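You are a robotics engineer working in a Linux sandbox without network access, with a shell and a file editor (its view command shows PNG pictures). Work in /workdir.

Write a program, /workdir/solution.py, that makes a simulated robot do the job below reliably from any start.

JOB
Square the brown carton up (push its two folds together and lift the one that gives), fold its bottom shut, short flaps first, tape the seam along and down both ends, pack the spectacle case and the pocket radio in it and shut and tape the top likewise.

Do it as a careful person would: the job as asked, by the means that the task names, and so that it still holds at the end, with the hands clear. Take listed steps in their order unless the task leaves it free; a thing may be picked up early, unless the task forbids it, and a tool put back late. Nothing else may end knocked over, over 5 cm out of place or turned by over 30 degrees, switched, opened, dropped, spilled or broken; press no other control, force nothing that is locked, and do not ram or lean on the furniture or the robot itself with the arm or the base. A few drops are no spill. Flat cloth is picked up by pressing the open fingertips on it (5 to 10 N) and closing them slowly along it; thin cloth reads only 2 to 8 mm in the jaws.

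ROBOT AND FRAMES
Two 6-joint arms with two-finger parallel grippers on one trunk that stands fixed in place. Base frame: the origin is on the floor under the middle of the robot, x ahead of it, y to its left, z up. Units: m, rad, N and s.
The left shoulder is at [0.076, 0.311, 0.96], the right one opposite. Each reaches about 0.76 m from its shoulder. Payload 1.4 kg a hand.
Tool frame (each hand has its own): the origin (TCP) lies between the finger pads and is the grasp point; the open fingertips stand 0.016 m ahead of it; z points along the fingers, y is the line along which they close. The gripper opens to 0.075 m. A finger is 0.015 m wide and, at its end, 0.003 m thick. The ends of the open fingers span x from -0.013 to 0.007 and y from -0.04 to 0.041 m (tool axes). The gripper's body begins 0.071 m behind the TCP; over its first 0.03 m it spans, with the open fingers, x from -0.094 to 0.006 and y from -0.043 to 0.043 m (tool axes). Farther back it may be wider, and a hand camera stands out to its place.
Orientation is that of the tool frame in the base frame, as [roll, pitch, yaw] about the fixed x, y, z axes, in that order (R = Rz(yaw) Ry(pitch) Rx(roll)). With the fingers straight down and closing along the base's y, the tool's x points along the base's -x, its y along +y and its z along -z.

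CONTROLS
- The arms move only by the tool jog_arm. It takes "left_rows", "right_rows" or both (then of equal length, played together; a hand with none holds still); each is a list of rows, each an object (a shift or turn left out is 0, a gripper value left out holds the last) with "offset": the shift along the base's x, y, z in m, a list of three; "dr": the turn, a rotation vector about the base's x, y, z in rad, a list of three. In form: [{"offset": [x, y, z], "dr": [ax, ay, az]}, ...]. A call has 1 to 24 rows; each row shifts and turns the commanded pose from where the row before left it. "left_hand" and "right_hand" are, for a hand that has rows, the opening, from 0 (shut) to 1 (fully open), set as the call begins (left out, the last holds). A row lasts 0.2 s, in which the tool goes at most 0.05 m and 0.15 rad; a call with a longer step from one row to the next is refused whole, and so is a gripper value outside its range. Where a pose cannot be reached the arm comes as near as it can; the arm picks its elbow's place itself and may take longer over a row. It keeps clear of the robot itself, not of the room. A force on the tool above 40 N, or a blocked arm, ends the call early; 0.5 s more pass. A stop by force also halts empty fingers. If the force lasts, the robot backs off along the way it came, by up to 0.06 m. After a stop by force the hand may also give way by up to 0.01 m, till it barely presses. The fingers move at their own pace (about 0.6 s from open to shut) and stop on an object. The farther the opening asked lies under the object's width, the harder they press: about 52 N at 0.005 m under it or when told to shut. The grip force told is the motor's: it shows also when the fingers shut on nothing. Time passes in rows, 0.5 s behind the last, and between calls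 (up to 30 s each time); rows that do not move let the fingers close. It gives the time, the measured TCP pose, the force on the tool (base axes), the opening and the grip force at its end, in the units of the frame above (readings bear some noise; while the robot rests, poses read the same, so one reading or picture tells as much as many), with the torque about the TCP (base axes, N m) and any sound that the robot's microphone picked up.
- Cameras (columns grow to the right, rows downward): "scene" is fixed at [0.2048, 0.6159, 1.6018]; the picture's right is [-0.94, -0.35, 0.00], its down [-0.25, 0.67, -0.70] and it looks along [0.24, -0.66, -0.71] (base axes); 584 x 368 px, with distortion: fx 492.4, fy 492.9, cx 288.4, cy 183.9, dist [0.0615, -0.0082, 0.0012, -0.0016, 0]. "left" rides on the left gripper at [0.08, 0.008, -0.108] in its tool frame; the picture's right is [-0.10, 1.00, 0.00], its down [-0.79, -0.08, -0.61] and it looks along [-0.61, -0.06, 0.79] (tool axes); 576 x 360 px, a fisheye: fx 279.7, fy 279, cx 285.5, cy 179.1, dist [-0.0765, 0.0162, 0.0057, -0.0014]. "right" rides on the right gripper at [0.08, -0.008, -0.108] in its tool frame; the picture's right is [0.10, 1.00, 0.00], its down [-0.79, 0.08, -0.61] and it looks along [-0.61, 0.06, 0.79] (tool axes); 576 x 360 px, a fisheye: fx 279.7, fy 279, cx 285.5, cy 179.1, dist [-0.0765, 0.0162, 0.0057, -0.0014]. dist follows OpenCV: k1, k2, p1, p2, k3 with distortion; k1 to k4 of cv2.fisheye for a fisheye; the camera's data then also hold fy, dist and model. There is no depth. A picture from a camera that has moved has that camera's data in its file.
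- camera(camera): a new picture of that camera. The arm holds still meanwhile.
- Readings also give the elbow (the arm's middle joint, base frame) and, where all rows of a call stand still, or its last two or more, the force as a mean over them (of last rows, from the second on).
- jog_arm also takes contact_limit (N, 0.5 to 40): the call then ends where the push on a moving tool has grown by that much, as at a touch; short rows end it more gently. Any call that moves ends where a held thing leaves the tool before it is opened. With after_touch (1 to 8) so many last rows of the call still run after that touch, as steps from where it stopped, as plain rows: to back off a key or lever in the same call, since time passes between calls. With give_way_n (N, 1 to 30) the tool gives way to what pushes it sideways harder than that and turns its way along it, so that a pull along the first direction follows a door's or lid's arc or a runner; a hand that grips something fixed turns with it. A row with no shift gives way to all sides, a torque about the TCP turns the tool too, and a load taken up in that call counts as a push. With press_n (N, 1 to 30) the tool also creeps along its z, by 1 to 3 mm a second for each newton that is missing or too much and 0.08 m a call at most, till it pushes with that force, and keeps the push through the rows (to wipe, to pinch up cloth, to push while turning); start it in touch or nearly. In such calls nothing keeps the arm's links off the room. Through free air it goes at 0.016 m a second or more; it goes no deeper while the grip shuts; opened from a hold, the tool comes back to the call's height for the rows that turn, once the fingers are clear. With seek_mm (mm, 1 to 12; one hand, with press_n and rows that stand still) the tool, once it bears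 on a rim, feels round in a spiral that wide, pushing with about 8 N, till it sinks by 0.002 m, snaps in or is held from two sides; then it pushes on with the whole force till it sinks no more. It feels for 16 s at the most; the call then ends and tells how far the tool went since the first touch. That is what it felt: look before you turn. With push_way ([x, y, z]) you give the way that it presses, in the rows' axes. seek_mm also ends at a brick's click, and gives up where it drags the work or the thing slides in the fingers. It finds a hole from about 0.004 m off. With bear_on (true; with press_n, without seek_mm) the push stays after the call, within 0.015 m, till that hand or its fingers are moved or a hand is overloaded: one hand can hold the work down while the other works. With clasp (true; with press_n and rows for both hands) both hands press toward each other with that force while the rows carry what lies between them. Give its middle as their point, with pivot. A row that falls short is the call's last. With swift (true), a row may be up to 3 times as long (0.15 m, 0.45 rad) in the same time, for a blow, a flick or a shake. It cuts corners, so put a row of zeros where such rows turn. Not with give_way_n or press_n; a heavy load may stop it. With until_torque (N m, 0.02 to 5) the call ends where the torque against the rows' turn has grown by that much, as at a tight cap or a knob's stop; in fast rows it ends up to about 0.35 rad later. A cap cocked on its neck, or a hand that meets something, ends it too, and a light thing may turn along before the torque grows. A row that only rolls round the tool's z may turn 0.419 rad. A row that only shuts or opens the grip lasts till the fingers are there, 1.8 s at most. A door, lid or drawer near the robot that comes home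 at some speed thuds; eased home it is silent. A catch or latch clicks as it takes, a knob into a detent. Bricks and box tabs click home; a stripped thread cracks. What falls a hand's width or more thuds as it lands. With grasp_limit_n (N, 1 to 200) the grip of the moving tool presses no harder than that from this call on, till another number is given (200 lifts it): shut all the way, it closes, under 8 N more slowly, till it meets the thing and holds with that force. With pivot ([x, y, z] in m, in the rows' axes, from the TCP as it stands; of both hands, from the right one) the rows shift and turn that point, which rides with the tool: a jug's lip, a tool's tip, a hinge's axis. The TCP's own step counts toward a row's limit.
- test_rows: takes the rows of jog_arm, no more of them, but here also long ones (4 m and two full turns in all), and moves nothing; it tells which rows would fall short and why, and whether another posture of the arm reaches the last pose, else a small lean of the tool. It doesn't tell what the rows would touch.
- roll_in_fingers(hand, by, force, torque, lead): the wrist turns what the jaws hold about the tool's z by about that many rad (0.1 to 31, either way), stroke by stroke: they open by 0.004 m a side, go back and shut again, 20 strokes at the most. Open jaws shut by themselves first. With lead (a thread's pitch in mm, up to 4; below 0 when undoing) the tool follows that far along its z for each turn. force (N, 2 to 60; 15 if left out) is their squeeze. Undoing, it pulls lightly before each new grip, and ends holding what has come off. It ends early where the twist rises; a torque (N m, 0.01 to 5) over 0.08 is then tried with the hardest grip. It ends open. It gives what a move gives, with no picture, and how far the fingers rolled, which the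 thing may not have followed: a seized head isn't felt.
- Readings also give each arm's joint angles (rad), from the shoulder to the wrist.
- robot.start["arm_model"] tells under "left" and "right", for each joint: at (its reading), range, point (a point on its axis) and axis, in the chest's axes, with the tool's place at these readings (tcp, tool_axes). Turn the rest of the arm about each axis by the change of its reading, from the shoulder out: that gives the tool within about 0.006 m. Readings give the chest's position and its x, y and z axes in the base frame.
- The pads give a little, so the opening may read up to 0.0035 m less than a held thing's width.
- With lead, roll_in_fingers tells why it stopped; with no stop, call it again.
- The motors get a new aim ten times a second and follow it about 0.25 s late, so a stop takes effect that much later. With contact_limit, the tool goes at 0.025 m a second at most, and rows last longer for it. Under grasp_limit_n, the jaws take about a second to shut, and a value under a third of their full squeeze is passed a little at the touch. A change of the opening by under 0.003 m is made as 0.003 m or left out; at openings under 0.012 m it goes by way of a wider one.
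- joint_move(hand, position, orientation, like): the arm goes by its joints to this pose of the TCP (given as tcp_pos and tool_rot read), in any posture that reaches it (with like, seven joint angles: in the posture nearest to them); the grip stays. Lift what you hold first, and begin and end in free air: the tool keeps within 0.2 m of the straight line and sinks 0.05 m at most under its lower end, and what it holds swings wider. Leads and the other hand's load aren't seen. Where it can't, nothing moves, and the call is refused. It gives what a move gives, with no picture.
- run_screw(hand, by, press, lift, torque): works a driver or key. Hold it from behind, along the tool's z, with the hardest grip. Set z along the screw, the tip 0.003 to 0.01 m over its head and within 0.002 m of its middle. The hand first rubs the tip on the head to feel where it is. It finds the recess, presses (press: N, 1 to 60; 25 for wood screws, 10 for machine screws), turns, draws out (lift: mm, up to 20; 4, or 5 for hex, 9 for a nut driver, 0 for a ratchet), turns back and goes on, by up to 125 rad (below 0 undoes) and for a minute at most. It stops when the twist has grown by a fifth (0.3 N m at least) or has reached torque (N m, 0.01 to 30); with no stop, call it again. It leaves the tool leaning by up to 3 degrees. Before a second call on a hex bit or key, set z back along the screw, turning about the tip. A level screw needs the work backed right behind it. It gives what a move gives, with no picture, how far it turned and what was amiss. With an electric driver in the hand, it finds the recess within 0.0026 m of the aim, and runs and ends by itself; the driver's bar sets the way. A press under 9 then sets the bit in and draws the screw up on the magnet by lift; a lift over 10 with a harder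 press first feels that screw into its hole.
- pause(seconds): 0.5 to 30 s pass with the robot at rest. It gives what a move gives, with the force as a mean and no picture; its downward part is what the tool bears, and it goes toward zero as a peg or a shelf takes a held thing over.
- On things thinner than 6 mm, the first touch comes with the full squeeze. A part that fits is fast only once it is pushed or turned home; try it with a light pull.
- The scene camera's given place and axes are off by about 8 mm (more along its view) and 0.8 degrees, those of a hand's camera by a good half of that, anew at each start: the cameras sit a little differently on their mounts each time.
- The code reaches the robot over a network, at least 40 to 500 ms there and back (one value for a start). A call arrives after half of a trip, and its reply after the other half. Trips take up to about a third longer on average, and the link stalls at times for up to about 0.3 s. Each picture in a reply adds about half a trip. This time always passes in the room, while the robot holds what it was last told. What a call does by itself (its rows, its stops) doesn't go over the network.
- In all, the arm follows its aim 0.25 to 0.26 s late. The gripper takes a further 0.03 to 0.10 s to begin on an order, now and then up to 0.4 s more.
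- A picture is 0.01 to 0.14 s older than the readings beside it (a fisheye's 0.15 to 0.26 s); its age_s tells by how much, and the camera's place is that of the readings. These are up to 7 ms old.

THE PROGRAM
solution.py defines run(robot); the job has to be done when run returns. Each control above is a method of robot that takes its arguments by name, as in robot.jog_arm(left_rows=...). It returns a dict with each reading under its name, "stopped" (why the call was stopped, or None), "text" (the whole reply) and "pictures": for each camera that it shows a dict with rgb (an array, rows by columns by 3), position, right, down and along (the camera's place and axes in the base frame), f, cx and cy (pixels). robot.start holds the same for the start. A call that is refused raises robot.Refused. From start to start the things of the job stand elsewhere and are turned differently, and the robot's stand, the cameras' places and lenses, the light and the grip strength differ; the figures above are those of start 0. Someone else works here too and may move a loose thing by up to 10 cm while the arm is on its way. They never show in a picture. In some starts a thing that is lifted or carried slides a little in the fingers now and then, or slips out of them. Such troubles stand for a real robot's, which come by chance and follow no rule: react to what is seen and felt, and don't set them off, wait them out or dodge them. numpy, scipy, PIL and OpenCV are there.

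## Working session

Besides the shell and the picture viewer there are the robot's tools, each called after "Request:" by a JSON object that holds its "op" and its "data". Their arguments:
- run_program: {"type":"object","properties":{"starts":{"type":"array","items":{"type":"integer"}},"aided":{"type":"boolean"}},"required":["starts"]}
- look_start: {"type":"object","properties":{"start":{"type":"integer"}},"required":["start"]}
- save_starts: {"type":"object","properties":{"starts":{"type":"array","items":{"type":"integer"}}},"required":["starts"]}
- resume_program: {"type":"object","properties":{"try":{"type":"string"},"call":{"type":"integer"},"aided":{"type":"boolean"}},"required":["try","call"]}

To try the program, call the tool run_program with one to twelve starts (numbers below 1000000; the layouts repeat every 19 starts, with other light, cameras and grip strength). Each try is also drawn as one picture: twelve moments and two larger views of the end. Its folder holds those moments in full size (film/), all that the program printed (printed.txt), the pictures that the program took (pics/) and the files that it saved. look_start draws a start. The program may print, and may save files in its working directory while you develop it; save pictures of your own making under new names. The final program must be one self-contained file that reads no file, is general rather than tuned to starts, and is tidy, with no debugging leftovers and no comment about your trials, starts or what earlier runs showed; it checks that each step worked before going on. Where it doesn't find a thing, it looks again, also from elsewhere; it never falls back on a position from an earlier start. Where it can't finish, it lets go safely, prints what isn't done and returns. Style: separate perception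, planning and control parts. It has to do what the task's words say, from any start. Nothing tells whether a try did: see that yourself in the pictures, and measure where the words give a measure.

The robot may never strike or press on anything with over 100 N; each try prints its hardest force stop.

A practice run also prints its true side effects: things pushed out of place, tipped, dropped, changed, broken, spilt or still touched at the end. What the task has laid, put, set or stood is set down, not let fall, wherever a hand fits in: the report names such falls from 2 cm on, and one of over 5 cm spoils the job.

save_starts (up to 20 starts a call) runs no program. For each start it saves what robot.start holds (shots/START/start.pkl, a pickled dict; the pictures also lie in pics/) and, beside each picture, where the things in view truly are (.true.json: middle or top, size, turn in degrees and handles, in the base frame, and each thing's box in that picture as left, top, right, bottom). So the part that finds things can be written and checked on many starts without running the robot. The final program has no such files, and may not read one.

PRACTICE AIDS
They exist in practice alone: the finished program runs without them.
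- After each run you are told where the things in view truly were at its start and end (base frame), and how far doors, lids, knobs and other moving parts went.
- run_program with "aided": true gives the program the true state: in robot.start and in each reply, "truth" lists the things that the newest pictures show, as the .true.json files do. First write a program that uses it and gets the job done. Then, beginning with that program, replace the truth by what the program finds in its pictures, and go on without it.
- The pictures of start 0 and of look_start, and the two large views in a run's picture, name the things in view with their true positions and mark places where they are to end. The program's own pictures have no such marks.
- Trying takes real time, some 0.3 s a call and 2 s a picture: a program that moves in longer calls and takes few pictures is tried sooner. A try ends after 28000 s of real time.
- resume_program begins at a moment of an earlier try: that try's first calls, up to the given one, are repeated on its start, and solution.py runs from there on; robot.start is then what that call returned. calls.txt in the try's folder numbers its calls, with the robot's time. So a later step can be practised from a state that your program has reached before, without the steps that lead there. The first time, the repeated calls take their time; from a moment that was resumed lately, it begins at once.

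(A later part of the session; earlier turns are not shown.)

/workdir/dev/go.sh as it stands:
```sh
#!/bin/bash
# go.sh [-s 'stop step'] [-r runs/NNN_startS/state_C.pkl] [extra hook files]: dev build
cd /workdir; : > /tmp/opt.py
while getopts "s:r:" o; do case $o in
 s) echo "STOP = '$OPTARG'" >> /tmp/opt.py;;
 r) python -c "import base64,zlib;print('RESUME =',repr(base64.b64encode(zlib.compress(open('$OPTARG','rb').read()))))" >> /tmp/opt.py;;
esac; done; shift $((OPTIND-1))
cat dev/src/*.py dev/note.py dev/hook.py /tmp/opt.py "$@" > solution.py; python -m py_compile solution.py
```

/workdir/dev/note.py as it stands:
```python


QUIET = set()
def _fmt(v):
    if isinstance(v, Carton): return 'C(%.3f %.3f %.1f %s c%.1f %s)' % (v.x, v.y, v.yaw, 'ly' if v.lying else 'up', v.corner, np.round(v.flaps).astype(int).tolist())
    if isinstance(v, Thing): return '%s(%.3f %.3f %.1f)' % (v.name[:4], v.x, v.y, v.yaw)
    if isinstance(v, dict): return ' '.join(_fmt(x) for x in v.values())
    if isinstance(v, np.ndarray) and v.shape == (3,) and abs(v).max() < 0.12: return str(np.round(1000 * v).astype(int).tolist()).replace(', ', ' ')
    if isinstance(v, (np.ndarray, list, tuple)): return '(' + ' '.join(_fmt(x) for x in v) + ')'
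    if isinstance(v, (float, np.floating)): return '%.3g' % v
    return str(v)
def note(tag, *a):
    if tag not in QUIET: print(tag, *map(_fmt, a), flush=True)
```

```bash
cd /workdir; cat dev/mklay.py; python - <<'E'
import pickle,glob,json
L=pickle.load(open('dev/layouts.pkl','rb'))
for n in range(19):
    T={}
    for f in glob.glob(f'shots/{n}/pics/*.true.json')+glob.glob(f'shots/{n}/*.true.json'):
        d=json.load(open(f)); d=d if isinstance(d,list) else d.get('things',d.get('truth'))
        T.update({t['name']:t for t in d})
    print(n,[k for k in ('brown carton','red tape gun','spectacle case','pocket radio','lost property tray','carton leaflet') if k not in T], {k[:4]:([round(float(x),2) for x in v] if k!='front' else round(v,3)) for k,v in L.get(n,{}).items() if k not in('spectacle case','pocket radio')})
E
```

```text
import sys,pickle,glob
for f in ('src/1_geometry.py','src/2_robot.py','src/3_things.py','src/4_perception.py','tru.py'): exec(open(f).read())
L={}
for s in range(19):
    if not glob.glob(f'/workdir/runs/05[01]_start{s}/views.pkl'): continue
    D,T=survey(s); W=true_things(T); L[s]={k:(t.x,t.y,t.yaw) for k,t in W.items()}
    V=[View(d['name'],d['picture'],read_joints(d['reading'],d['name']),robot_spheres(d['reading']),None) for d in D if d['name']=='scene']
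    L[s]['front']=front_edge(V)
    if 'tray' not in W: L[s]['tray']=(*(W['spectacle case'].place+W['pocket radio'].place)[:2]/2,W['spectacle case'].yaw)
    if 'leaflet' not in W: t=search(V,Leaflet(0.7,-0.15,-90),(0.18,0.3,40))[0]; L[s]['leaflet']=(t.x,t.y,t.yaw)
    print(s,{k[:4]:np.round(v,2).tolist() for k,v in L[s].items()})
pickle.dump(L,open('layouts.pkl','wb'))
0 ['carton leaflet'] {'cart': [0.48, -0.16, -121.0], 'tape': [0.42, -0.61, -3.0], 'tray': [0.5, 0.22, 88.0], 'leaf': [0.73, -0.21, -90.0], 'fron': np.float64(0.3)}
1 ['red tape gun', 'lost property tray', 'carton leaflet'] {'cart': [0.51, -0.26, -93.0], 'tape': [0.52, -0.68, 30.0], 'tray': [0.58, 0.07, 20.0], 'leaf': [0.75, -0.25, -88.0], 'fron': np.float64(0.356)}
2 ['red tape gun', 'lost property tray', 'carton leaflet'] {'cart': [0.53, -0.24, -109.0], 'tape': [0.49, -0.6, 9.0], 'tray': [0.56, 0.1, 106.0], 'fron': np.float64(0.344), 'leaf': [0.84, -0.17, -69.84]}
3 ['red tape gun'] {'cart': [0.5, -0.34, -79.0], 'tape': [0.4, -0.68, -8.0], 'tray': [0.38, 0.01, -85.0], 'leaf': [0.62, -0.24, -84.0], 'fron': np.float64(0.24)}
4 ['red tape gun', 'lost property tray', 'carton leaflet'] {'cart': [0.53, -0.25, -100.0], 'tape': [0.52, -0.61, 29.0], 'tray': [0.58, 0.11, 184.0], 'fron': np.float64(0.34), 'leaf': [0.83, -0.1, -106.61]}
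5 ['lost property tray', 'carton leaflet'] {'cart': [0.52, -0.05, -77.0], 'tape': [0.47, -0.52, 0.0], 'tray': [0.56, 0.27, 168.0], 'fron': np.float64(0.352), 'leaf': [0.8, -0.27, -72.46]}
6 ['red tape gun', 'carton leaflet'] {'cart': [0.48, -0.28, -82.0], 'tape': [0.43, -0.67, 5.0], 'tray': [0.48, 0.15, 187.0], 'fron': np.float64(0.284), 'leaf': [0.8, -0.2, -105.88]}
7 ['red tape gun', 'lost property tray', 'carton leaflet'] {'cart': [0.47, -0.25, -89.0], 'tape': [0.45, -0.59, -6.0], 'tray': [0.55, 0.11, -53.0], 'fron': np.float64(0.296), 'leaf': [0.68, -0.27, -86.2]}
8 ['lost property tray', 'carton leaflet'] {'cart': [0.48, -0.06, -93.0], 'tape': [0.44, -0.49, -15.0], 'tray': [0.57, 0.26, -17.0], 'leaf': [0.73, -0.14, -90.0], 'fron': np.float64(0.28)}
9 ['red tape gun', 'carton leaflet'] {'cart': [0.43, -0.18, -86.0], 'tape': [0.39, -0.52, -11.0], 'tray': [0.48, 0.25, 217.0], 'leaf': [0.63, -0.13, -104.0], 'fron': np.float64(0.252)}
10 ['brown carton', 'carton leaflet'] {}
11 ['lost property tray', 'carton leaflet'] {}
12 ['red tape gun', 'carton leaflet'] {}
13 ['carton leaflet'] {}
14 ['red tape gun', 'carton leaflet'] {}
15 ['red tape gun', 'lost property tray', 'carton leaflet'] {}
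16 ['lost property tray', 'carton leaflet'] {}
17 ['lost property tray', 'carton leaflet'] {}
18 ['red tape gun', 'carton leaflet'] {}
```

```bash
cd /workdir; dev/go.sh -s 'folding the bottom'
```

```text
(no output)
```

Request:
{"op": "run_program", "data": {"starts": [10,11,12,13,14,15,16,17,18], "aided": true}}

```text
start 10: the program ran to its end; ended at 132 s after 70 calls; force stops 0; side effects: none; picture: runs/070_start10/film.png
truly, at the start (base frame, m): spectacle case middle [0.457, 0.122, 0.757], turned 118.0 degrees; brown carton inside top [0.375, -0.116, 0.813], turned -108.0 degrees; pocket radio middle [0.42, 0.196, 0.77], turned -156.0 degrees; brown carton back bottom flap middle [0.288, -0.245, 0.746], turned to 0.0 degrees (shut 90.0, open 0.0); brown carton back wall middle [0.368, -0.27, 0.746], turned to 178.0 degrees (shut 90.0, open 0.0); brown carton right bottom flap middle [0.281, -0.28, 0.739], turned to -0.0 degrees (shut 90.0, open 0.0); brown carton right wall middle [0.357, -0.304, 0.739], turned to 2.0 degrees (shut 90.0, open 0.0); brown carton front bottom flap middle [0.333, -0.102, 0.737], turned to 0.0 degrees (shut 90.0, open 0.0); brown carton left bottom flap middle [0.347, -0.07, 0.743], turned to 0.0 degrees (shut 90.0, open 0.0); brown carton left wall middle [0.424, -0.094, 0.743], turned to 2.0 degrees (shut 90.0, open 0.0); brown carton back top flap middle [0.447, -0.296, 0.746], turned to 0.0 degrees (shut 90.0, open 0.0); brown carton right top flap middle [0.433, -0.328, 0.739], turned to -0.0 degrees (shut 90.0, open 0.0); brown carton front top flap middle [0.493, -0.153, 0.737], turned to 0.0 degrees (shut 90.0, open 0.0); lost property tray middle [0.439, 0.158, 0.742], turned 116.0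 degrees; brown carton left top flap middle [0.5, -0.118, 0.743], turned to 0.0 degrees (shut 90.0, open 0.0); red tape gun middle [0.469, -0.496, 0.764], turned 22.0 degrees
truly, at the end (base frame, m): brown carton middle [0.332, -0.148, 0.856], turned -80.0 degrees; brown carton inside top [0.408, -0.135, 0.896], turned -80.0 degrees; pocket radio middle [0.42, 0.196, 0.77], turned -156.0 degrees; brown carton back bottom flap middle [0.485, -0.128, 0.94], turned to -0.5 degrees (shut 90.0, open 0.0); brown carton left bottom flap middle [0.39, -0.027, 0.936], turned to 0.0 degrees (shut 90.0, open 0.0); brown carton back wall middle [0.485, -0.128, 0.856], turned to 92.1 degrees (shut 90.0, open 0.0); brown carton front bottom flap middle [0.332, -0.148, 0.94], turned to -0.0 degrees (shut 90.0, open 0.0); brown carton left wall middle [0.39, -0.027, 0.856], turned to 87.9 degrees (shut 90.0, open 0.0); brown carton right bottom flap middle [0.427, -0.248, 0.936], turned to -0.0 degrees (shut 90.0, open 0.0); brown carton right wall middle [0.427, -0.248, 0.856], turned to 87.9 degrees (shut 90.0, open 0.0); brown carton back top flap middle [0.485, -0.128, 0.773], turned to 0.3 degrees (shut 90.0, open 0.0); brown carton left top flap middle [0.39, -0.027, 0.777], turned to 0.0 degrees (shut 90.0, open 0.0); brown carton right top flap middle [0.427, -0.248, 0.777], turned to -0.0 degrees (shut 90.0, open 0.0); brown carton front top flap middle [0.333, -0.148, 0.773], turned to 1.4 degrees (shut 90.0, open 0.0); red tape gun middle [0.469, -0.496, 0.764], turned 22.0 degrees; carton leaflet middle [0.796, -0.141, 0.868], turned -97.0 degrees
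truly, parts that move: brown carton back bottom flap turns from 90 (shut) to 0 (open) degrees: 0 at the start, -8.6 to 0 on the way, -0.5 at the end; brown carton back wall turns from 90 (shut) to 0 (open) degrees: 178 at the start, 45 to 178 on the way, 92.1 at the end; brown carton right bottom flap turns from 90 (shut) to 0 (open) degrees: -0 at the start, -0 to -0 on the way, -0 at the end; brown carton right wall turns from 90 (shut) to 0 (open) degrees: 2 at the start, 2 to 135 on the way, 87.9 at the end; brown carton front bottom flap turns from 90 (shut) to 0 (open) degrees: 0 at the start, 0 to 0 on the way, -0 at the end; brown carton left bottom flap turns from 90 (shut) to 0 (open) degrees: 0 at the start, 0 to 0 on the way, 0 at the end; brown carton left wall turns from 90 (shut) to 0 (open) degrees: 2 at the start, 2 to 135 on the way, 87.9 at the end; brown carton back top flap turns from 90 (shut) to 0 (open) degrees: 0 at the start, 0 to 0.3 on the way, 0.3 at the end
#0 finding the    #6 survey True cart ERR 7 1 z0.741 y0.1 t0 c=2 tape ERR 11 0 z0.764 y0.3 t0  pock ERR 6 5 z0.770 y0.2 t0  spec ERR 6 4 z0.757 y0.5 t0 
#6 squaring the #47 standing it  #70 folding the  end #70 t=130 cpu=10

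start 11: the program ran to its end; ended at 118 s after 69 calls; force stops 0; side effects: none; picture: runs/070_start11/film.png
truly, at the start (base frame, m): brown carton middle [0.494, -0.051, 0.737], turned -87.0 degrees; spectacle case middle [0.577, 0.24, 0.757], turned 114.0 degrees; brown carton inside top [0.455, -0.053, 0.813], turned -87.0 degrees; pocket radio middle [0.546, 0.316, 0.77], turned -160.0 degrees; brown carton back bottom flap middle [0.418, -0.205, 0.746], turned to 0.0 degrees (shut 90.0, open 0.0); red tape gun middle [0.56, -0.484, 0.764], turned 4.0 degrees; brown carton back wall middle [0.502, -0.201, 0.746], turned to 178.0 degrees (shut 90.0, open 0.0); brown carton back top flap middle [0.586, -0.197, 0.746], turned to 0.0 degrees (shut 90.0, open 0.0)
truly, at the end (base frame, m): brown carton middle [0.382, -0.148, 0.856], turned -80.0 degrees; spectacle case middle [0.577, 0.24, 0.757], turned 114.0 degrees; brown carton inside top [0.457, -0.135, 0.896], turned -80.0 degrees; pocket radio middle [0.546, 0.316, 0.77], turned -160.0 degrees; brown carton back bottom flap middle [0.535, -0.129, 0.94], turned to -1.0 degrees (shut 90.0, open 0.0); brown carton left bottom flap middle [0.438, -0.029, 0.936], turned to 0.0 degrees (shut 90.0, open 0.0); brown carton back wall middle [0.534, -0.129, 0.856], turned to 93.2 degrees (shut 90.0, open 0.0); brown carton front bottom flap middle [0.382, -0.148, 0.94], turned to 0.1 degrees (shut 90.0, open 0.0); brown carton left wall middle [0.438, -0.029, 0.856], turned to 86.8 degrees (shut 90.0, open 0.0); brown carton right bottom flap middle [0.478, -0.249, 0.936], turned to -0.0 degrees (shut 90.0, open 0.0); brown carton right wall middle [0.478, -0.249, 0.856], turned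 to 86.8 degrees (shut 90.0, open 0.0); brown carton back top flap middle [0.534, -0.129, 0.773], turned to 0.2 degrees (shut 90.0, open 0.0); brown carton left top flap middle [0.438, -0.029, 0.777], turned to 1.3 degrees (shut 90.0, open 0.0); brown carton right top flap middle [0.478, -0.249, 0.777], turned to -0.0 degrees (shut 90.0, open 0.0); brown carton front top flap middle [0.383, -0.148, 0.773], turned to 1.4 degrees (shut 90.0, open 0.0); red tape gun middle [0.56, -0.484, 0.764], turned 4.0 degrees
truly, parts that move: brown carton back bottom flap turns from 90 (shut) to 0 (open) degrees: 0 at the start, -8.5 to 0 on the way, -1 at the end; brown carton back wall turns from 90 (shut) to 0 (open) degrees: 178 at the start, 45 to 178 on the way, 93.2 at the end; brown carton back top flap turns from 90 (shut) to 0 (open) degrees: 0 at the start, 0 to 0.2 on the way, 0.2 at the end; brown carton left bottom flap turns from 90 (shut) to 0 (open) degrees: 0 at the start, 0 to 0 on the way, 0 at the end; brown carton front bottom flap turns from 90 (shut) to 0 (open) degrees: 0 at the start, 0 to 0.1 on the way, 0.1 at the end; brown carton left wall turns from 90 (shut) to 0 (open) degrees: 2 at the start, 2 to 135 on the way, 86.8 at the end; brown carton left top flap turns from 90 (shut) to 0 (open) degrees: 0 at the start, 0 to 5.7 on the way, 1.3 at the end; brown carton front top flap turns from 90 (shut) to 0 (open) degrees: 0 at the start, 0 to 4.5 on the way, 1.4 at the end
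#0 finding the    #6 survey True cart ERR 8 -5 z0.742 y-0.3 t0 c=2 tape ERR 8 -9 z0.764 y-0.4 t0  pock ERR 12 1 z0.770 y-1.1 t0  spec ERR 9 -0 z0.757 y-1.1 t0 
#6 squaring the #45 standing it  #69 folding the  end #69 t=116 cpu=8

start 12: the program ran to its end; ended at 163 s after 86 calls; force stops 0; side effects: none; picture: runs/070_start12/film.png
truly, at the start (base frame, m): brown carton middle [0.532, -0.202, 0.737], turned -92.0 degrees; spectacle case middle [0.5, 0.057, 0.757], turned 117.0 degrees; brown carton inside top [0.492, -0.2, 0.813], turned -92.0 degrees; pocket radio middle [0.465, 0.131, 0.77], turned -157.0 degrees; brown carton front bottom flap middle [0.448, -0.198, 0.737], turned to 0.0 degrees (shut 90.0, open 0.0); brown carton back bottom flap middle [0.442, -0.348, 0.746], turned to 0.0 degrees (shut 90.0, open 0.0); brown carton left bottom flap middle [0.454, -0.163, 0.743], turned to 0.0 degrees (shut 90.0, open 0.0); brown carton back wall middle [0.526, -0.351, 0.746], turned to 178.0 degrees (shut 90.0, open 0.0); brown carton left wall middle [0.533, -0.167, 0.743], turned to 2.0 degrees (shut 90.0, open 0.0); brown carton left top flap middle [0.613, -0.17, 0.743], turned to 0.0 degrees (shut 90.0, open 0.0); brown carton front top flap middle [0.616, -0.205, 0.737], turned to 0.0 degrees (shut 90.0, open 0.0); brown carton back top flap middle [0.61, -0.355, 0.746], turned to 0.0 degrees (shut 90.0, open 0.0); lost property tray middle [0.483, 0.093, 0.742], turned 115.0 degrees
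truly, at the end (base frame, m): brown carton middle [0.341, -0.175, 0.856], turned -81.0 degrees; spectacle case middle [0.5, 0.057, 0.757], turned 117.0 degrees; pocket radio middle [0.465, 0.131, 0.77], turned -157.0 degrees; brown carton back bottom flap middle [0.494, -0.152, 0.94], turned to -1.1 degrees (shut 90.0, open 0.0); brown carton left bottom flap middle [0.399, -0.053, 0.936], turned to 0.0 degrees (shut 90.0, open 0.0); brown carton back wall middle [0.493, -0.153, 0.856], turned to 91.2 degrees (shut 90.0, open 0.0); brown carton front bottom flap middle [0.341, -0.175, 0.94], turned to 0.1 degrees (shut 90.0, open 0.0); brown carton right bottom flap middle [0.435, -0.274, 0.936], turned to -0.0 degrees (shut 90.0, open 0.0); brown carton left wall middle [0.399, -0.053, 0.856], turned to 88.8 degrees (shut 90.0, open 0.0); brown carton right wall middle [0.435, -0.274, 0.856], turned to 88.8 degrees (shut 90.0, open 0.0); brown carton right top flap middle [0.435, -0.274, 0.777], turned to -0.0 degrees (shut 90.0, open 0.0); brown carton back top flap middle [0.493, -0.153, 0.773], turned to 0.1 degrees (shut 90.0, open 0.0); brown carton left top flap middle [0.399, -0.053, 0.777], turned to 0.0 degrees (shut 90.0, open 0.0); brown carton front top flap middle [0.342, -0.174, 0.773], turned to 1.4 degrees (shut 90.0, open 0.0); lost property tray middle [0.483, 0.093, 0.742], turned 115.0 degrees; red tape gun middle [0.529, -0.65, 0.764], turned -8.0 degrees
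truly, parts that move: brown carton front bottom flap turns from 90 (shut) to 0 (open) degrees: 0 at the start, 0 to 0.1 on the way, 0.1 at the end; brown carton back bottom flap turns from 90 (shut) to 0 (open) degrees: 0 at the start, -8.1 to 0 on the way, -1.1 at the end; brown carton left bottom flap turns from 90 (shut) to 0 (open) degrees: 0 at the start, 0 to 0 on the way, 0 at the end; brown carton back wall turns from 90 (shut) to 0 (open) degrees: 178 at the start, 45 to 178 on the way, 91.2 at the end; brown carton left wall turns from 90 (shut) to 0 (open) degrees: 2 at the start, 2 to 135 on the way, 88.8 at the end; brown carton left top flap turns from 90 (shut) to 0 (open) degrees: 0 at the start, 0 to 0 on the way, 0 at the end; brown carton front top flap turns from 90 (shut) to 0 (open) degrees: 0 at the start, 0 to 3.3 on the way, 1.4 at the end; brown carton back top flap turns from 90 (shut) to 0 (open) degrees: 0 at the start, 0 to 0.1 on the way, 0.1 at the end
#0 finding the    #6 survey True cart ERR 3 -6 z0.742 y-0.4 t0 c=2 tape ERR 4 -10 z0.764 y0.6 t0  pock ERR 3 -3 z0.770 y0.3 t0  spec ERR 2 -3 z0.757 y-0.1 t0 
#6 squaring the #63 standing it  #86 folding the  end #86 t=161 cpu=11

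start 13: the program ran to its end; ended at 128 s after 86 calls; force stops 0; side effects: none; picture: runs/070_start13/film.png
truly, at the start (base frame, m): brown carton middle [0.472, -0.227, 0.737], turned -106.0 degrees; spectacle case middle [0.483, 0.152, 0.757], turned -154.0 degrees; brown carton inside top [0.434, -0.216, 0.813], turned -106.0 degrees; pocket radio middle [0.408, 0.119, 0.77], turned -68.0 degrees; brown carton right bottom flap middle [0.344, -0.382, 0.739], turned to -0.0 degrees (shut 90.0, open 0.0); brown carton back bottom flap middle [0.35, -0.348, 0.746], turned to 0.0 degrees (shut 90.0, open 0.0); brown carton right wall middle [0.421, -0.405, 0.739], turned to 2.0 degrees (shut 90.0, open 0.0); brown carton back wall middle [0.43, -0.371, 0.746], turned to 178.0 degrees (shut 90.0, open 0.0); red tape gun middle [0.47, -0.61, 0.764], turned 10.0 degrees; brown carton right top flap middle [0.497, -0.427, 0.739], turned to -0.0 degrees (shut 90.0, open 0.0); brown carton back top flap middle [0.511, -0.394, 0.746], turned to 0.0 degrees (shut 90.0, open 0.0); lost property tray middle [0.446, 0.136, 0.742], turned -156.0 degrees; brown carton front bottom flap middle [0.391, -0.204, 0.737], turned to 0.0 degrees (shut 90.0, open 0.0); brown carton left bottom flap middle [0.405, -0.171, 0.743], turned to 0.0 degrees (shut 90.0, open 0.0)
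truly, at the end (base frame, m): brown carton middle [0.342, -0.147, 0.856], turned -79.0 degrees; brown carton inside top [0.417, -0.132, 0.896], turned -79.0 degrees; brown carton back bottom flap middle [0.494, -0.121, 0.94], turned to -0.7 degrees (shut 90.0, open 0.0); brown carton left bottom flap middle [0.396, -0.024, 0.936], turned to 0.0 degrees (shut 90.0, open 0.0); brown carton back wall middle [0.494, -0.121, 0.856], turned to 91.7 degrees (shut 90.0, open 0.0); brown carton front bottom flap middle [0.342, -0.147, 0.94], turned to -0.0 degrees (shut 90.0, open 0.0); brown carton left wall middle [0.396, -0.024, 0.856], turned to 88.3 degrees (shut 90.0, open 0.0); brown carton right bottom flap middle [0.439, -0.244, 0.936], turned to -0.0 degrees (shut 90.0, open 0.0); brown carton right wall middle [0.44, -0.244, 0.856], turned to 88.3 degrees (shut 90.0, open 0.0); brown carton back top flap middle [0.494, -0.121, 0.773], turned to 0.2 degrees (shut 90.0, open 0.0); brown carton left top flap middle [0.396, -0.024, 0.777], turned to 0.0 degrees (shut 90.0, open 0.0); brown carton right top flap middle [0.439, -0.244, 0.777], turned to -0.0 degrees (shut 90.0, open 0.0); brown carton front top flap middle [0.343, -0.146, 0.773], turned to 1.4 degrees (shut 90.0, open 0.0); red tape gun middle [0.47, -0.61, 0.764], turned 10.0 degrees; lost property tray middle [0.446, 0.136, 0.742], turned -156.0 degrees; carton leaflet middle [0.77, -0.27, 0.868], turned -90.0 degrees
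truly, parts that move: brown carton right bottom flap turns from 90 (shut) to 0 (open) degrees: -0 at the start, -0 to -0 on the way, -0 at the end; brown carton back bottom flap turns from 90 (shut) to 0 (open) degrees: 0 at the start, -9.6 to 0 on the way, -0.7 at the end; brown carton right wall turns from 90 (shut) to 0 (open) degrees: 2 at the start, 2 to 135 on the way, 88.3 at the end; brown carton back wall turns from 90 (shut) to 0 (open) degrees: 178 at the start, 45 to 178 on the way, 91.7 at the end; brown carton right top flap turns from 90 (shut) to 0 (open) degrees: -0 at the start, -0 to -0 on the way, -0 at the end; brown carton back top flap turns from 90 (shut) to 0 (open) degrees: 0 at the start, 0 to 0.2 on the way, 0.2 at the end; brown carton front bottom flap turns from 90 (shut) to 0 (open) degrees: 0 at the start, 0 to 0 on the way, -0 at the end; brown carton left bottom flap turns from 90 (shut) to 0 (open) degrees: 0 at the start, 0 to 0 on the way, 0 at the end
#0 finding the    #6 survey True cart ERR 3 -7 z0.741 y-0.9 c=2 tape ERR 1 -9 z0.764 y-0.7 t0  pock ERR 10 -3 z0.770 y1.5 t0  spec ERR 10 -4 z0.757 y-1.2 t0 
#6 squaring the #63 standing it  #86 folding the  end #86 t=128 cpu=10

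start 14: the program ran to its end; ended at 129 s after 86 calls; force stops 0; side effects: none; picture: runs/070_start14/film.png
truly, at the start (base frame, m): brown carton middle [0.472, -0.085, 0.737], turned -77.0 degrees; spectacle case middle [0.486, 0.201, 0.757], turned -89.0 degrees; brown carton inside top [0.433, -0.094, 0.813], turned -77.0 degrees; pocket radio middle [0.484, 0.119, 0.77], turned -3.0 degrees; brown carton front bottom flap middle [0.39, -0.104, 0.737], turned to 0.0 degrees (shut 90.0, open 0.0); brown carton left bottom flap middle [0.386, -0.069, 0.743], turned to 0.0 degrees (shut 90.0, open 0.0); brown carton back bottom flap middle [0.423, -0.25, 0.746], turned to 0.0 degrees (shut 90.0, open 0.0); brown carton left wall middle [0.464, -0.051, 0.743], turned to 2.0 degrees (shut 90.0, open 0.0); brown carton back wall middle [0.505, -0.232, 0.746], turned to 178.0 degrees (shut 90.0, open 0.0); brown carton left top flap middle [0.542, -0.034, 0.743], turned to 0.0 degrees (shut 90.0, open 0.0); brown carton front top flap middle [0.554, -0.067, 0.737], turned to 0.0 degrees (shut 90.0, open 0.0); brown carton back top flap middle [0.587, -0.213, 0.746], turned to 0.0 degrees (shut 90.0, open 0.0); lost property tray middle [0.485, 0.161, 0.742], turned -91.0 degrees
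truly, at the end (base frame, m): brown carton middle [0.334, -0.145, 0.856], turned -80.0 degrees; spectacle case middle [0.486, 0.201, 0.757], turned -89.0 degrees; pocket radio middle [0.484, 0.119, 0.77], turned -3.0 degrees; brown carton back bottom flap middle [0.487, -0.122, 0.94], turned to -1.0 degrees (shut 90.0, open 0.0); brown carton left bottom flap middle [0.391, -0.023, 0.936], turned to 0.0 degrees (shut 90.0, open 0.0); brown carton back wall middle [0.486, -0.122, 0.856], turned to 91.7 degrees (shut 90.0, open 0.0); brown carton right bottom flap middle [0.43, -0.244, 0.936], turned to -0.0 degrees (shut 90.0, open 0.0); brown carton front bottom flap middle [0.334, -0.145, 0.94], turned to 0.1 degrees (shut 90.0, open 0.0); brown carton left wall middle [0.391, -0.023, 0.856], turned to 88.3 degrees (shut 90.0, open 0.0); brown carton right wall middle [0.43, -0.244, 0.856], turned to 88.3 degrees (shut 90.0, open 0.0); brown carton back top flap middle [0.486, -0.122, 0.773], turned to 0.1 degrees (shut 90.0, open 0.0); brown carton left top flap middle [0.391, -0.023, 0.777], turned to 0.0 degrees (shut 90.0, open 0.0); brown carton right top flap middle [0.43, -0.244, 0.777], turned to -0.0 degrees (shut 90.0, open 0.0); brown carton front top flap middle [0.335, -0.145, 0.773], turned to 1.4 degrees (shut 90.0, open 0.0); lost property tray middle [0.485, 0.161, 0.742], turned -91.0 degrees; red tape gun middle [0.515, -0.652, 0.764], turned 7.0 degrees
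truly, parts that move: brown carton front bottom flap turns from 90 (shut) to 0 (open) degrees: 0 at the start, 0 to 0.2 on the way, 0.1 at the end; brown carton left bottom flap turns from 90 (shut) to 0 (open) degrees: 0 at the start, 0 to 0 on the way, 0 at the end; brown carton back bottom flap turns from 90 (shut) to 0 (open) degrees: 0 at the start, -8.7 to 0 on the way, -1 at the end; brown carton left wall turns from 90 (shut) to 0 (open) degrees: 2 at the start, 2 to 135 on the way, 88.3 at the end; brown carton back wall turns from 90 (shut) to 0 (open) degrees: 178 at the start, 45 to 178 on the way, 91.7 at the end; brown carton left top flap turns from 90 (shut) to 0 (open) degrees: 0 at the start, 0 to 0 on the way, 0 at the end; brown carton front top flap turns from 90 (shut) to 0 (open) degrees: 0 at the start, 0 to 1.4 on the way, 1.4 at the end; brown carton back top flap turns from 90 (shut) to 0 (open) degrees: 0 at the start, 0 to 0.1 on the way, 0.1 at the end
#0 finding the    #6 survey True cart ERR 9 -5 z0.742 y-0.3 t0 c=2 tape ERR 10 -11 z0.764 y0.0 t0  pock ERR 9 -1 z0.770 y-0.6 t0  spec ERR 9 0 z0.757 y0.1 t0 
#6 squaring the #62 standing it  #86 folding the  end #86 t=128 cpu=10

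start 15: the program ran to its end; ended at 67 s after 52 calls; force stops 0; side effects: none; picture: runs/070_start15/film.png
truly, at the start (base frame, m): brown carton middle [0.526, -0.253, 0.737], turned -84.0 degrees; spectacle case middle [0.528, 0.08, 0.757], turned -45.0 degrees; brown carton inside top [0.487, -0.257, 0.813], turned -84.0 degrees; pocket radio middle [0.584, 0.021, 0.77], turned 41.0 degrees; brown carton left bottom flap middle [0.443, -0.226, 0.743], turned to 0.0 degrees (shut 90.0, open 0.0); brown carton front bottom flap middle [0.443, -0.261, 0.737], turned to 0.0 degrees (shut 90.0, open 0.0); brown carton back bottom flap middle [0.458, -0.41, 0.746], turned to 0.0 degrees (shut 90.0, open 0.0); brown carton left wall middle [0.522, -0.218, 0.743], turned to 2.0 degrees (shut 90.0, open 0.0); brown carton back wall middle [0.541, -0.402, 0.746], turned to 178.0 degrees (shut 90.0, open 0.0); brown carton left top flap middle [0.602, -0.21, 0.743], turned to 0.0 degrees (shut 90.0, open 0.0); brown carton front top flap middle [0.609, -0.244, 0.737], turned to 0.0 degrees (shut 90.0, open 0.0); brown carton back top flap middle [0.624, -0.394, 0.746], turned to 0.0 degrees (shut 90.0, open 0.0)
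truly, at the end (base frame, m): brown carton middle [0.52, -0.253, 0.737], turned -85.0 degrees; spectacle case middle [0.528, 0.08, 0.757], turned -45.0 degrees; brown carton inside top [0.481, -0.256, 0.813], turned -85.0 degrees; pocket radio middle [0.584, 0.021, 0.77], turned 41.0 degrees; brown carton left wall middle [0.518, -0.218, 0.743], turned to 2.0 degrees (shut 90.0, open 0.0); brown carton back wall middle [0.532, -0.402, 0.746], turned to 178.0 degrees (shut 90.0, open 0.0); brown carton left bottom flap middle [0.438, -0.224, 0.743], turned to 0.0 degrees (shut 90.0, open 0.0); brown carton back bottom flap middle [0.449, -0.409, 0.746], turned to 0.0 degrees (shut 90.0, open 0.0); brown carton left top flap middle [0.597, -0.212, 0.743], turned to 0.0 degrees (shut 90.0, open 0.0); brown carton front bottom flap middle [0.437, -0.26, 0.737], turned to 0.0 degrees (shut 90.0, open 0.0); brown carton front top flap middle [0.604, -0.246, 0.737], turned to 0.0 degrees (shut 90.0, open 0.0); brown carton back top flap middle [0.616, -0.396, 0.746], turned to 0.0 degrees (shut 90.0, open 0.0); red tape gun middle [0.538, -0.661, 0.764], turned 9.0 degrees; lost property tray middle [0.556, 0.051, 0.742], turned -47.0 degrees; carton leaflet middle [0.844, -0.263, 0.868], turned -98.0 degrees
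truly, parts that move: brown carton left bottom flap turns from 90 (shut) to 0 (open) degrees: 0 at the start, 0 to 0 on the way, 0 at the end; brown carton front bottom flap turns from 90 (shut) to 0 (open) degrees: 0 at the start, 0 to 0 on the way, 0 at the end; brown carton back bottom flap turns from 90 (shut) to 0 (open) degrees: 0 at the start, 0 to 0 on the way, 0 at the end; brown carton left wall turns from 90 (shut) to 0 (open) degrees: 2 at the start, 2 to 2 on the way, 2 at the end; brown carton back wall turns from 90 (shut) to 0 (open) degrees: 178 at the start, 178 to 178 on the way, 178 at the end; brown carton left top flap turns from 90 (shut) to 0 (open) degrees: 0 at the start, 0 to 0 on the way, 0 at the end; brown carton front top flap turns from 90 (shut) to 0 (open) degrees: 0 at the start, 0 to 0 on the way, 0 at the end; brown carton back top flap turns from 90 (shut) to 0 (open) degrees: 0 at the start, 0 to 0 on the way, 0 at the end
#0 finding the    #6 survey True cart ERR 2 -11 z0.742 y-0.9 t0 c=2 tape ERR -0 -14 z0.764 y0.3 t0  pock ERR 9 -9 z0.770 y-1.1 t0  spec ERR 7 -7 z0.757 y0.0 t0 
#6 squaring the   #16 STOP stopped in row 3 (left hand): the arm was blocked (hand on something outside); the commanded pose is now the measured one []
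#16 TROUBLE ['square_up', 'open_up', 'drag']
Trouble: stopped in row 3 (left hand): the arm was blocked (hand on something outside); the commanded pose is now the measured one.
  #34 STOP stopped in row 3 (left hand): the arm was blocked (hand on something outside); the commanded pose is now the measured one []
#34 TROUBLE ['square_up', 'open_up', 'drag']
Trouble: stopped in row 3 (left hand): the arm was blocked (hand on something outside); the commanded pose is now the measured one.
  #52 STOP stopped in row 3 (left hand): the arm was blocked (hand on something outside); the commanded pose is now the measured one []
#52 TROUBLE ['square_up', 'open_up', 'drag']
end #52 t=67 cpu=8

start 16: the program ran to its end; ended at 139 s after 99 calls; force stops 0; side effects: none; picture: runs/070_start16/film.png
truly, at the start (base frame, m): brown carton middle [0.479, -0.096, 0.737], turned -99.0 degrees; spectacle case middle [0.522, 0.183, 0.757], turned 2.0 degrees; brown carton inside top [0.44, -0.09, 0.813], turned -99.0 degrees; pocket radio middle [0.604, 0.184, 0.77], turned 88.0 degrees; brown carton right bottom flap middle [0.372, -0.267, 0.739], turned to -0.0 degrees (shut 90.0, open 0.0); red tape gun middle [0.503, -0.55, 0.764], turned 22.0 degrees; brown carton back bottom flap middle [0.374, -0.232, 0.746], turned to 0.0 degrees (shut 90.0, open 0.0); brown carton back wall middle [0.457, -0.244, 0.746], turned to 178.0 degrees (shut 90.0, open 0.0); brown carton back top flap middle [0.54, -0.257, 0.746], turned to 0.0 degrees (shut 90.0, open 0.0)
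truly, at the end (base frame, m): brown carton middle [0.336, -0.147, 0.856], turned -80.0 degrees; spectacle case middle [0.522, 0.183, 0.757], turned 2.0 degrees; brown carton inside top [0.411, -0.133, 0.896], turned -80.0 degrees; pocket radio middle [0.604, 0.184, 0.77], turned 88.0 degrees; brown carton back bottom flap middle [0.489, -0.126, 0.94], turned to -0.9 degrees (shut 90.0, open 0.0); brown carton left bottom flap middle [0.392, -0.027, 0.936], turned to 0.0 degrees (shut 90.0, open 0.0); brown carton back wall middle [0.488, -0.126, 0.856], turned to 92.7 degrees (shut 90.0, open 0.0); brown carton front bottom flap middle [0.336, -0.147, 0.94], turned to 0.0 degrees (shut 90.0, open 0.0); brown carton left wall middle [0.392, -0.027, 0.856], turned to 87.3 degrees (shut 90.0, open 0.0); brown carton right bottom flap middle [0.432, -0.247, 0.936], turned to -0.0 degrees (shut 90.0, open 0.0); brown carton right wall middle [0.432, -0.247, 0.856], turned to 87.3 degrees (shut 90.0, open 0.0); brown carton back top flap middle [0.488, -0.126, 0.773], turned to 0.1 degrees (shut 90.0, open 0.0); brown carton left top flap middle [0.392, -0.027, 0.777], turned to 0.0 degrees (shut 90.0, open 0.0); brown carton right top flap middle [0.432, -0.247, 0.777], turned to -0.0 degrees (shut 90.0, open 0.0); brown carton front top flap middle [0.337, -0.147, 0.773], turned to 1.4 degrees (shut 90.0, open 0.0); red tape gun middle [0.503, -0.55, 0.764], turned 22.0 degrees
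truly, parts that move: brown carton right bottom flap turns from 90 (shut) to 0 (open) degrees: -0 at the start, -0 to -0 on the way, -0 at the end; brown carton back bottom flap turns from 90 (shut) to 0 (open) degrees: 0 at the start, -8.9 to 0 on the way, -0.9 at the end; brown carton back wall turns from 90 (shut) to 0 (open) degrees: 178 at the start, 45 to 178 on the way, 92.7 at the end; brown carton back top flap turns from 90 (shut) to 0 (open) degrees: 0 at the start, 0 to 0.1 on the way, 0.1 at the end; brown carton left bottom flap turns from 90 (shut) to 0 (open) degrees: 0 at the start, 0 to 0 on the way, 0 at the end; brown carton front bottom flap turns from 90 (shut) to 0 (open) degrees: 0 at the start, 0 to 0 on the way, 0 at the end; brown carton left wall turns from 90 (shut) to 0 (open) degrees: 2 at the start, 2 to 135 on the way, 87.3 at the end; brown carton left top flap turns from 90 (shut) to 0 (open) degrees: 0 at the start, 0 to 0 on the way, 0 at the end
#0 finding the    #6 survey True cart ERR 17 -5 z0.742 y0.3 t0 c=2 tape ERR 20 -10 z0.764 y0.3 t0  pock ERR 21 1 z0.770 y0.1 t0  spec ERR 19 0 z0.757 y0.5 t0 
#6 squaring the #76 standing it  #99 folding the  end #99 t=139 cpu=12

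start 17: the program ran to its end; ended at 266 s after 204 calls; force stops 0; side effects: found tray was pushed out of place; picture: runs/070_start17/film.png
truly, at the start (base frame, m): brown carton middle [0.473, -0.094, 0.737], turned -69.0 degrees; spectacle case middle [0.558, 0.113, 0.757], turned 104.0 degrees; brown carton inside top [0.436, -0.108, 0.813], turned -69.0 degrees; pocket radio middle [0.54, 0.193, 0.77], turned -169.0 degrees; red tape gun middle [0.511, -0.548, 0.764], turned 6.0 degrees; brown carton back bottom flap middle [0.449, -0.264, 0.746], turned to 0.0 degrees (shut 90.0, open 0.0); brown carton back wall middle [0.527, -0.234, 0.746], turned to 178.0 degrees (shut 90.0, open 0.0)
truly, at the end (base frame, m): brown carton middle [0.368, -0.135, 0.856], turned -76.0 degrees; spectacle case middle [0.555, 0.17, 0.757], turned 85.0 degrees; brown carton inside top [0.443, -0.117, 0.896], turned -76.0 degrees; pocket radio middle [0.565, 0.252, 0.77], turned 171.0 degrees; brown carton back bottom flap middle [0.519, -0.112, 0.94], turned to 1.5 degrees (shut 90.0, open 0.0); brown carton front bottom flap middle [0.368, -0.135, 0.94], turned to 0.1 degrees (shut 90.0, open 0.0); brown carton left bottom flap middle [0.418, -0.014, 0.936], turned to 0.1 degrees (shut 90.0, open 0.0); brown carton back wall middle [0.52, -0.111, 0.856], turned to 95.0 degrees (shut 90.0, open 0.0); brown carton right bottom flap middle [0.47, -0.232, 0.936], turned to -0.1 degrees (shut 90.0, open 0.0); brown carton left wall middle [0.418, -0.014, 0.856], turned to 85.0 degrees (shut 90.0, open 0.0); brown carton right wall middle [0.47, -0.232, 0.856], turned to 85.0 degrees (shut 90.0, open 0.0); brown carton back top flap middle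 [0.52, -0.112, 0.773], turned to 0.5 degrees (shut 90.0, open 0.0); brown carton front top flap middle [0.369, -0.135, 0.773], turned to 1.3 degrees (shut 90.0, open 0.0); brown carton left top flap middle [0.418, -0.015, 0.777], turned to 1.2 degrees (shut 90.0, open 0.0); brown carton right top flap middle [0.47, -0.232, 0.777], turned to -0.1 degrees (shut 90.0, open 0.0); lost property tray middle [0.56, 0.211, 0.742], turned 82.0 degrees
truly, parts that move: brown carton back bottom flap turns from 90 (shut) to 0 (open) degrees: 0 at the start, -9.6 to 3.3 on the way, 1.5 at the end; brown carton back wall turns from 90 (shut) to 0 (open) degrees: 178 at the start, 45 to 178 on the way, 95 at the end; brown carton left wall turns from 90 (shut) to 0 (open) degrees: 2 at the start, 2 to 135 on the way, 85 at the end; brown carton left bottom flap turns from 90 (shut) to 0 (open) degrees: 0 at the start, 0 to 0.1 on the way, 0.1 at the end; brown carton left top flap turns from 90 (shut) to 0 (open) degrees: 0 at the start, 0 to 5.8 on the way, 1.2 at the end; brown carton front bottom flap turns from 90 (shut) to 0 (open) degrees: 0 at the start, -9.3 to 3.5 on the way, 0.1 at the end; brown carton front top flap turns from 90 (shut) to 0 (open) degrees: 0 at the start, -0.3 to 4.8 on the way, 1.3 at the end; brown carton back top flap turns from 90 (shut) to 0 (open) degrees: 0 at the start, 0 to 0.5 on the way, 0.5 at the end
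#0 finding the    #6 survey True cart ERR 2 -5 z0.742 y-0.2 t0 c=2 tape ERR 2 -6 z0.764 y-0.5 t0  pock ERR 5 -1 z0.770 y-0.5 t0  spec ERR 3 -4 z0.757 y0.4 t0 
#6 squaring the #170 standing it    #176 look NO 0.25/4.7 0.23/5.0 C(0.393 -0.075 -89.8 ly c88.2 [-1, 2, 0, 0]) ERR 18 -7 z0.827 y2.3 t12 c=96 b:0/-0/4/3 t:1/-0/0/0
#204 folding the  end #204 t=266 cpu=22

start 18: the program ran to its end; ended at 158 s after 84 calls; force stops 0; side effects: none; picture: runs/070_start18/film.png
truly, at the start (base frame, m): brown carton middle [0.462, -0.156, 0.737], turned -77.0 degrees; spectacle case middle [0.451, 0.243, 0.757], turned -69.0 degrees; brown carton inside top [0.424, -0.165, 0.813], turned -77.0 degrees; pocket radio middle [0.477, 0.166, 0.77], turned 17.0 degrees; brown carton left bottom flap middle [0.377, -0.14, 0.743], turned to 0.0 degrees (shut 90.0, open 0.0); brown carton front bottom flap middle [0.381, -0.175, 0.737], turned to 0.0 degrees (shut 90.0, open 0.0); brown carton left wall middle [0.455, -0.122, 0.743], turned to 2.0 degrees (shut 90.0, open 0.0); brown carton back bottom flap middle [0.413, -0.321, 0.746], turned to 0.0 degrees (shut 90.0, open 0.0); brown carton left top flap middle [0.533, -0.105, 0.743], turned to 0.0 degrees (shut 90.0, open 0.0); brown carton front top flap middle [0.544, -0.138, 0.737], turned to 0.0 degrees (shut 90.0, open 0.0); brown carton back wall middle [0.495, -0.303, 0.746], turned to 178.0 degrees (shut 90.0, open 0.0); brown carton right bottom flap middle [0.425, -0.354, 0.739], turned to -0.0 degrees (shut 90.0, open 0.0); lost property tray middle [0.464, 0.205, 0.742], turned -71.0 degrees; brown carton back top flap middle [0.577, -0.284, 0.746], turned to 0.0 degrees (shut 90.0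, open 0.0)
truly, at the end (base frame, m): brown carton middle [0.348, -0.146, 0.856], turned -79.0 degrees; spectacle case middle [0.451, 0.243, 0.757], turned -69.0 degrees; brown carton back bottom flap middle [0.5, -0.12, 0.94], turned to -0.8 degrees (shut 90.0, open 0.0); brown carton left bottom flap middle [0.402, -0.023, 0.936], turned to 0.0 degrees (shut 90.0, open 0.0); brown carton back wall middle [0.499, -0.12, 0.856], turned to 91.1 degrees (shut 90.0, open 0.0); brown carton right bottom flap middle [0.445, -0.243, 0.936], turned to -0.0 degrees (shut 90.0, open 0.0); brown carton front bottom flap middle [0.348, -0.146, 0.94], turned to 0.0 degrees (shut 90.0, open 0.0); brown carton left wall middle [0.402, -0.023, 0.856], turned to 88.9 degrees (shut 90.0, open 0.0); brown carton right wall middle [0.445, -0.243, 0.856], turned to 88.9 degrees (shut 90.0, open 0.0); brown carton back top flap middle [0.499, -0.12, 0.773], turned to 0.2 degrees (shut 90.0, open 0.0); brown carton right top flap middle [0.445, -0.243, 0.777], turned to -0.0 degrees (shut 90.0, open 0.0); brown carton front top flap middle [0.349, -0.146, 0.773], turned to 1.4 degrees (shut 90.0, open 0.0); red tape gun middle [0.507, -0.587, 0.764], turned 24.0 degrees; lost property tray middle [0.464, 0.205, 0.742], turned -71.0 degrees; carton leaflet middle [0.861, -0.238, 0.868], turned -75.0 degrees
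truly, parts that move: brown carton left bottom flap turns from 90 (shut) to 0 (open) degrees: 0 at the start, 0 to 0 on the way, 0 at the end; brown carton front bottom flap turns from 90 (shut) to 0 (open) degrees: 0 at the start, 0 to 0 on the way, 0 at the end; brown carton left wall turns from 90 (shut) to 0 (open) degrees: 2 at the start, 2 to 135 on the way, 88.9 at the end; brown carton back bottom flap turns from 90 (shut) to 0 (open) degrees: 0 at the start, -8.4 to 0 on the way, -0.8 at the end; brown carton left top flap turns from 90 (shut) to 0 (open) degrees: 0 at the start, 0 to 0 on the way, 0 at the end; brown carton front top flap turns from 90 (shut) to 0 (open) degrees: 0 at the start, 0 to 1.4 on the way, 1.4 at the end; brown carton back wall turns from 90 (shut) to 0 (open) degrees: 178 at the start, 45 to 178 on the way, 91.1 at the end; brown carton right bottom flap turns from 90 (shut) to 0 (open) degrees: -0 at the start, -0 to -0 on the way, -0 at the end
#0 finding the    #6 survey True cart ERR -4 -8 z0.742 y-0.8 t0 c=2 tape ERR -4 -11 z0.764 y0.3 t0  pock ERR -0 -5 z0.770 y-2.0 t0  spec ERR -1 -5 z0.757 y0.1 t0 
#6 squaring the #61 standing it  #84 folding the  end #84 t=156 cpu=11
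```

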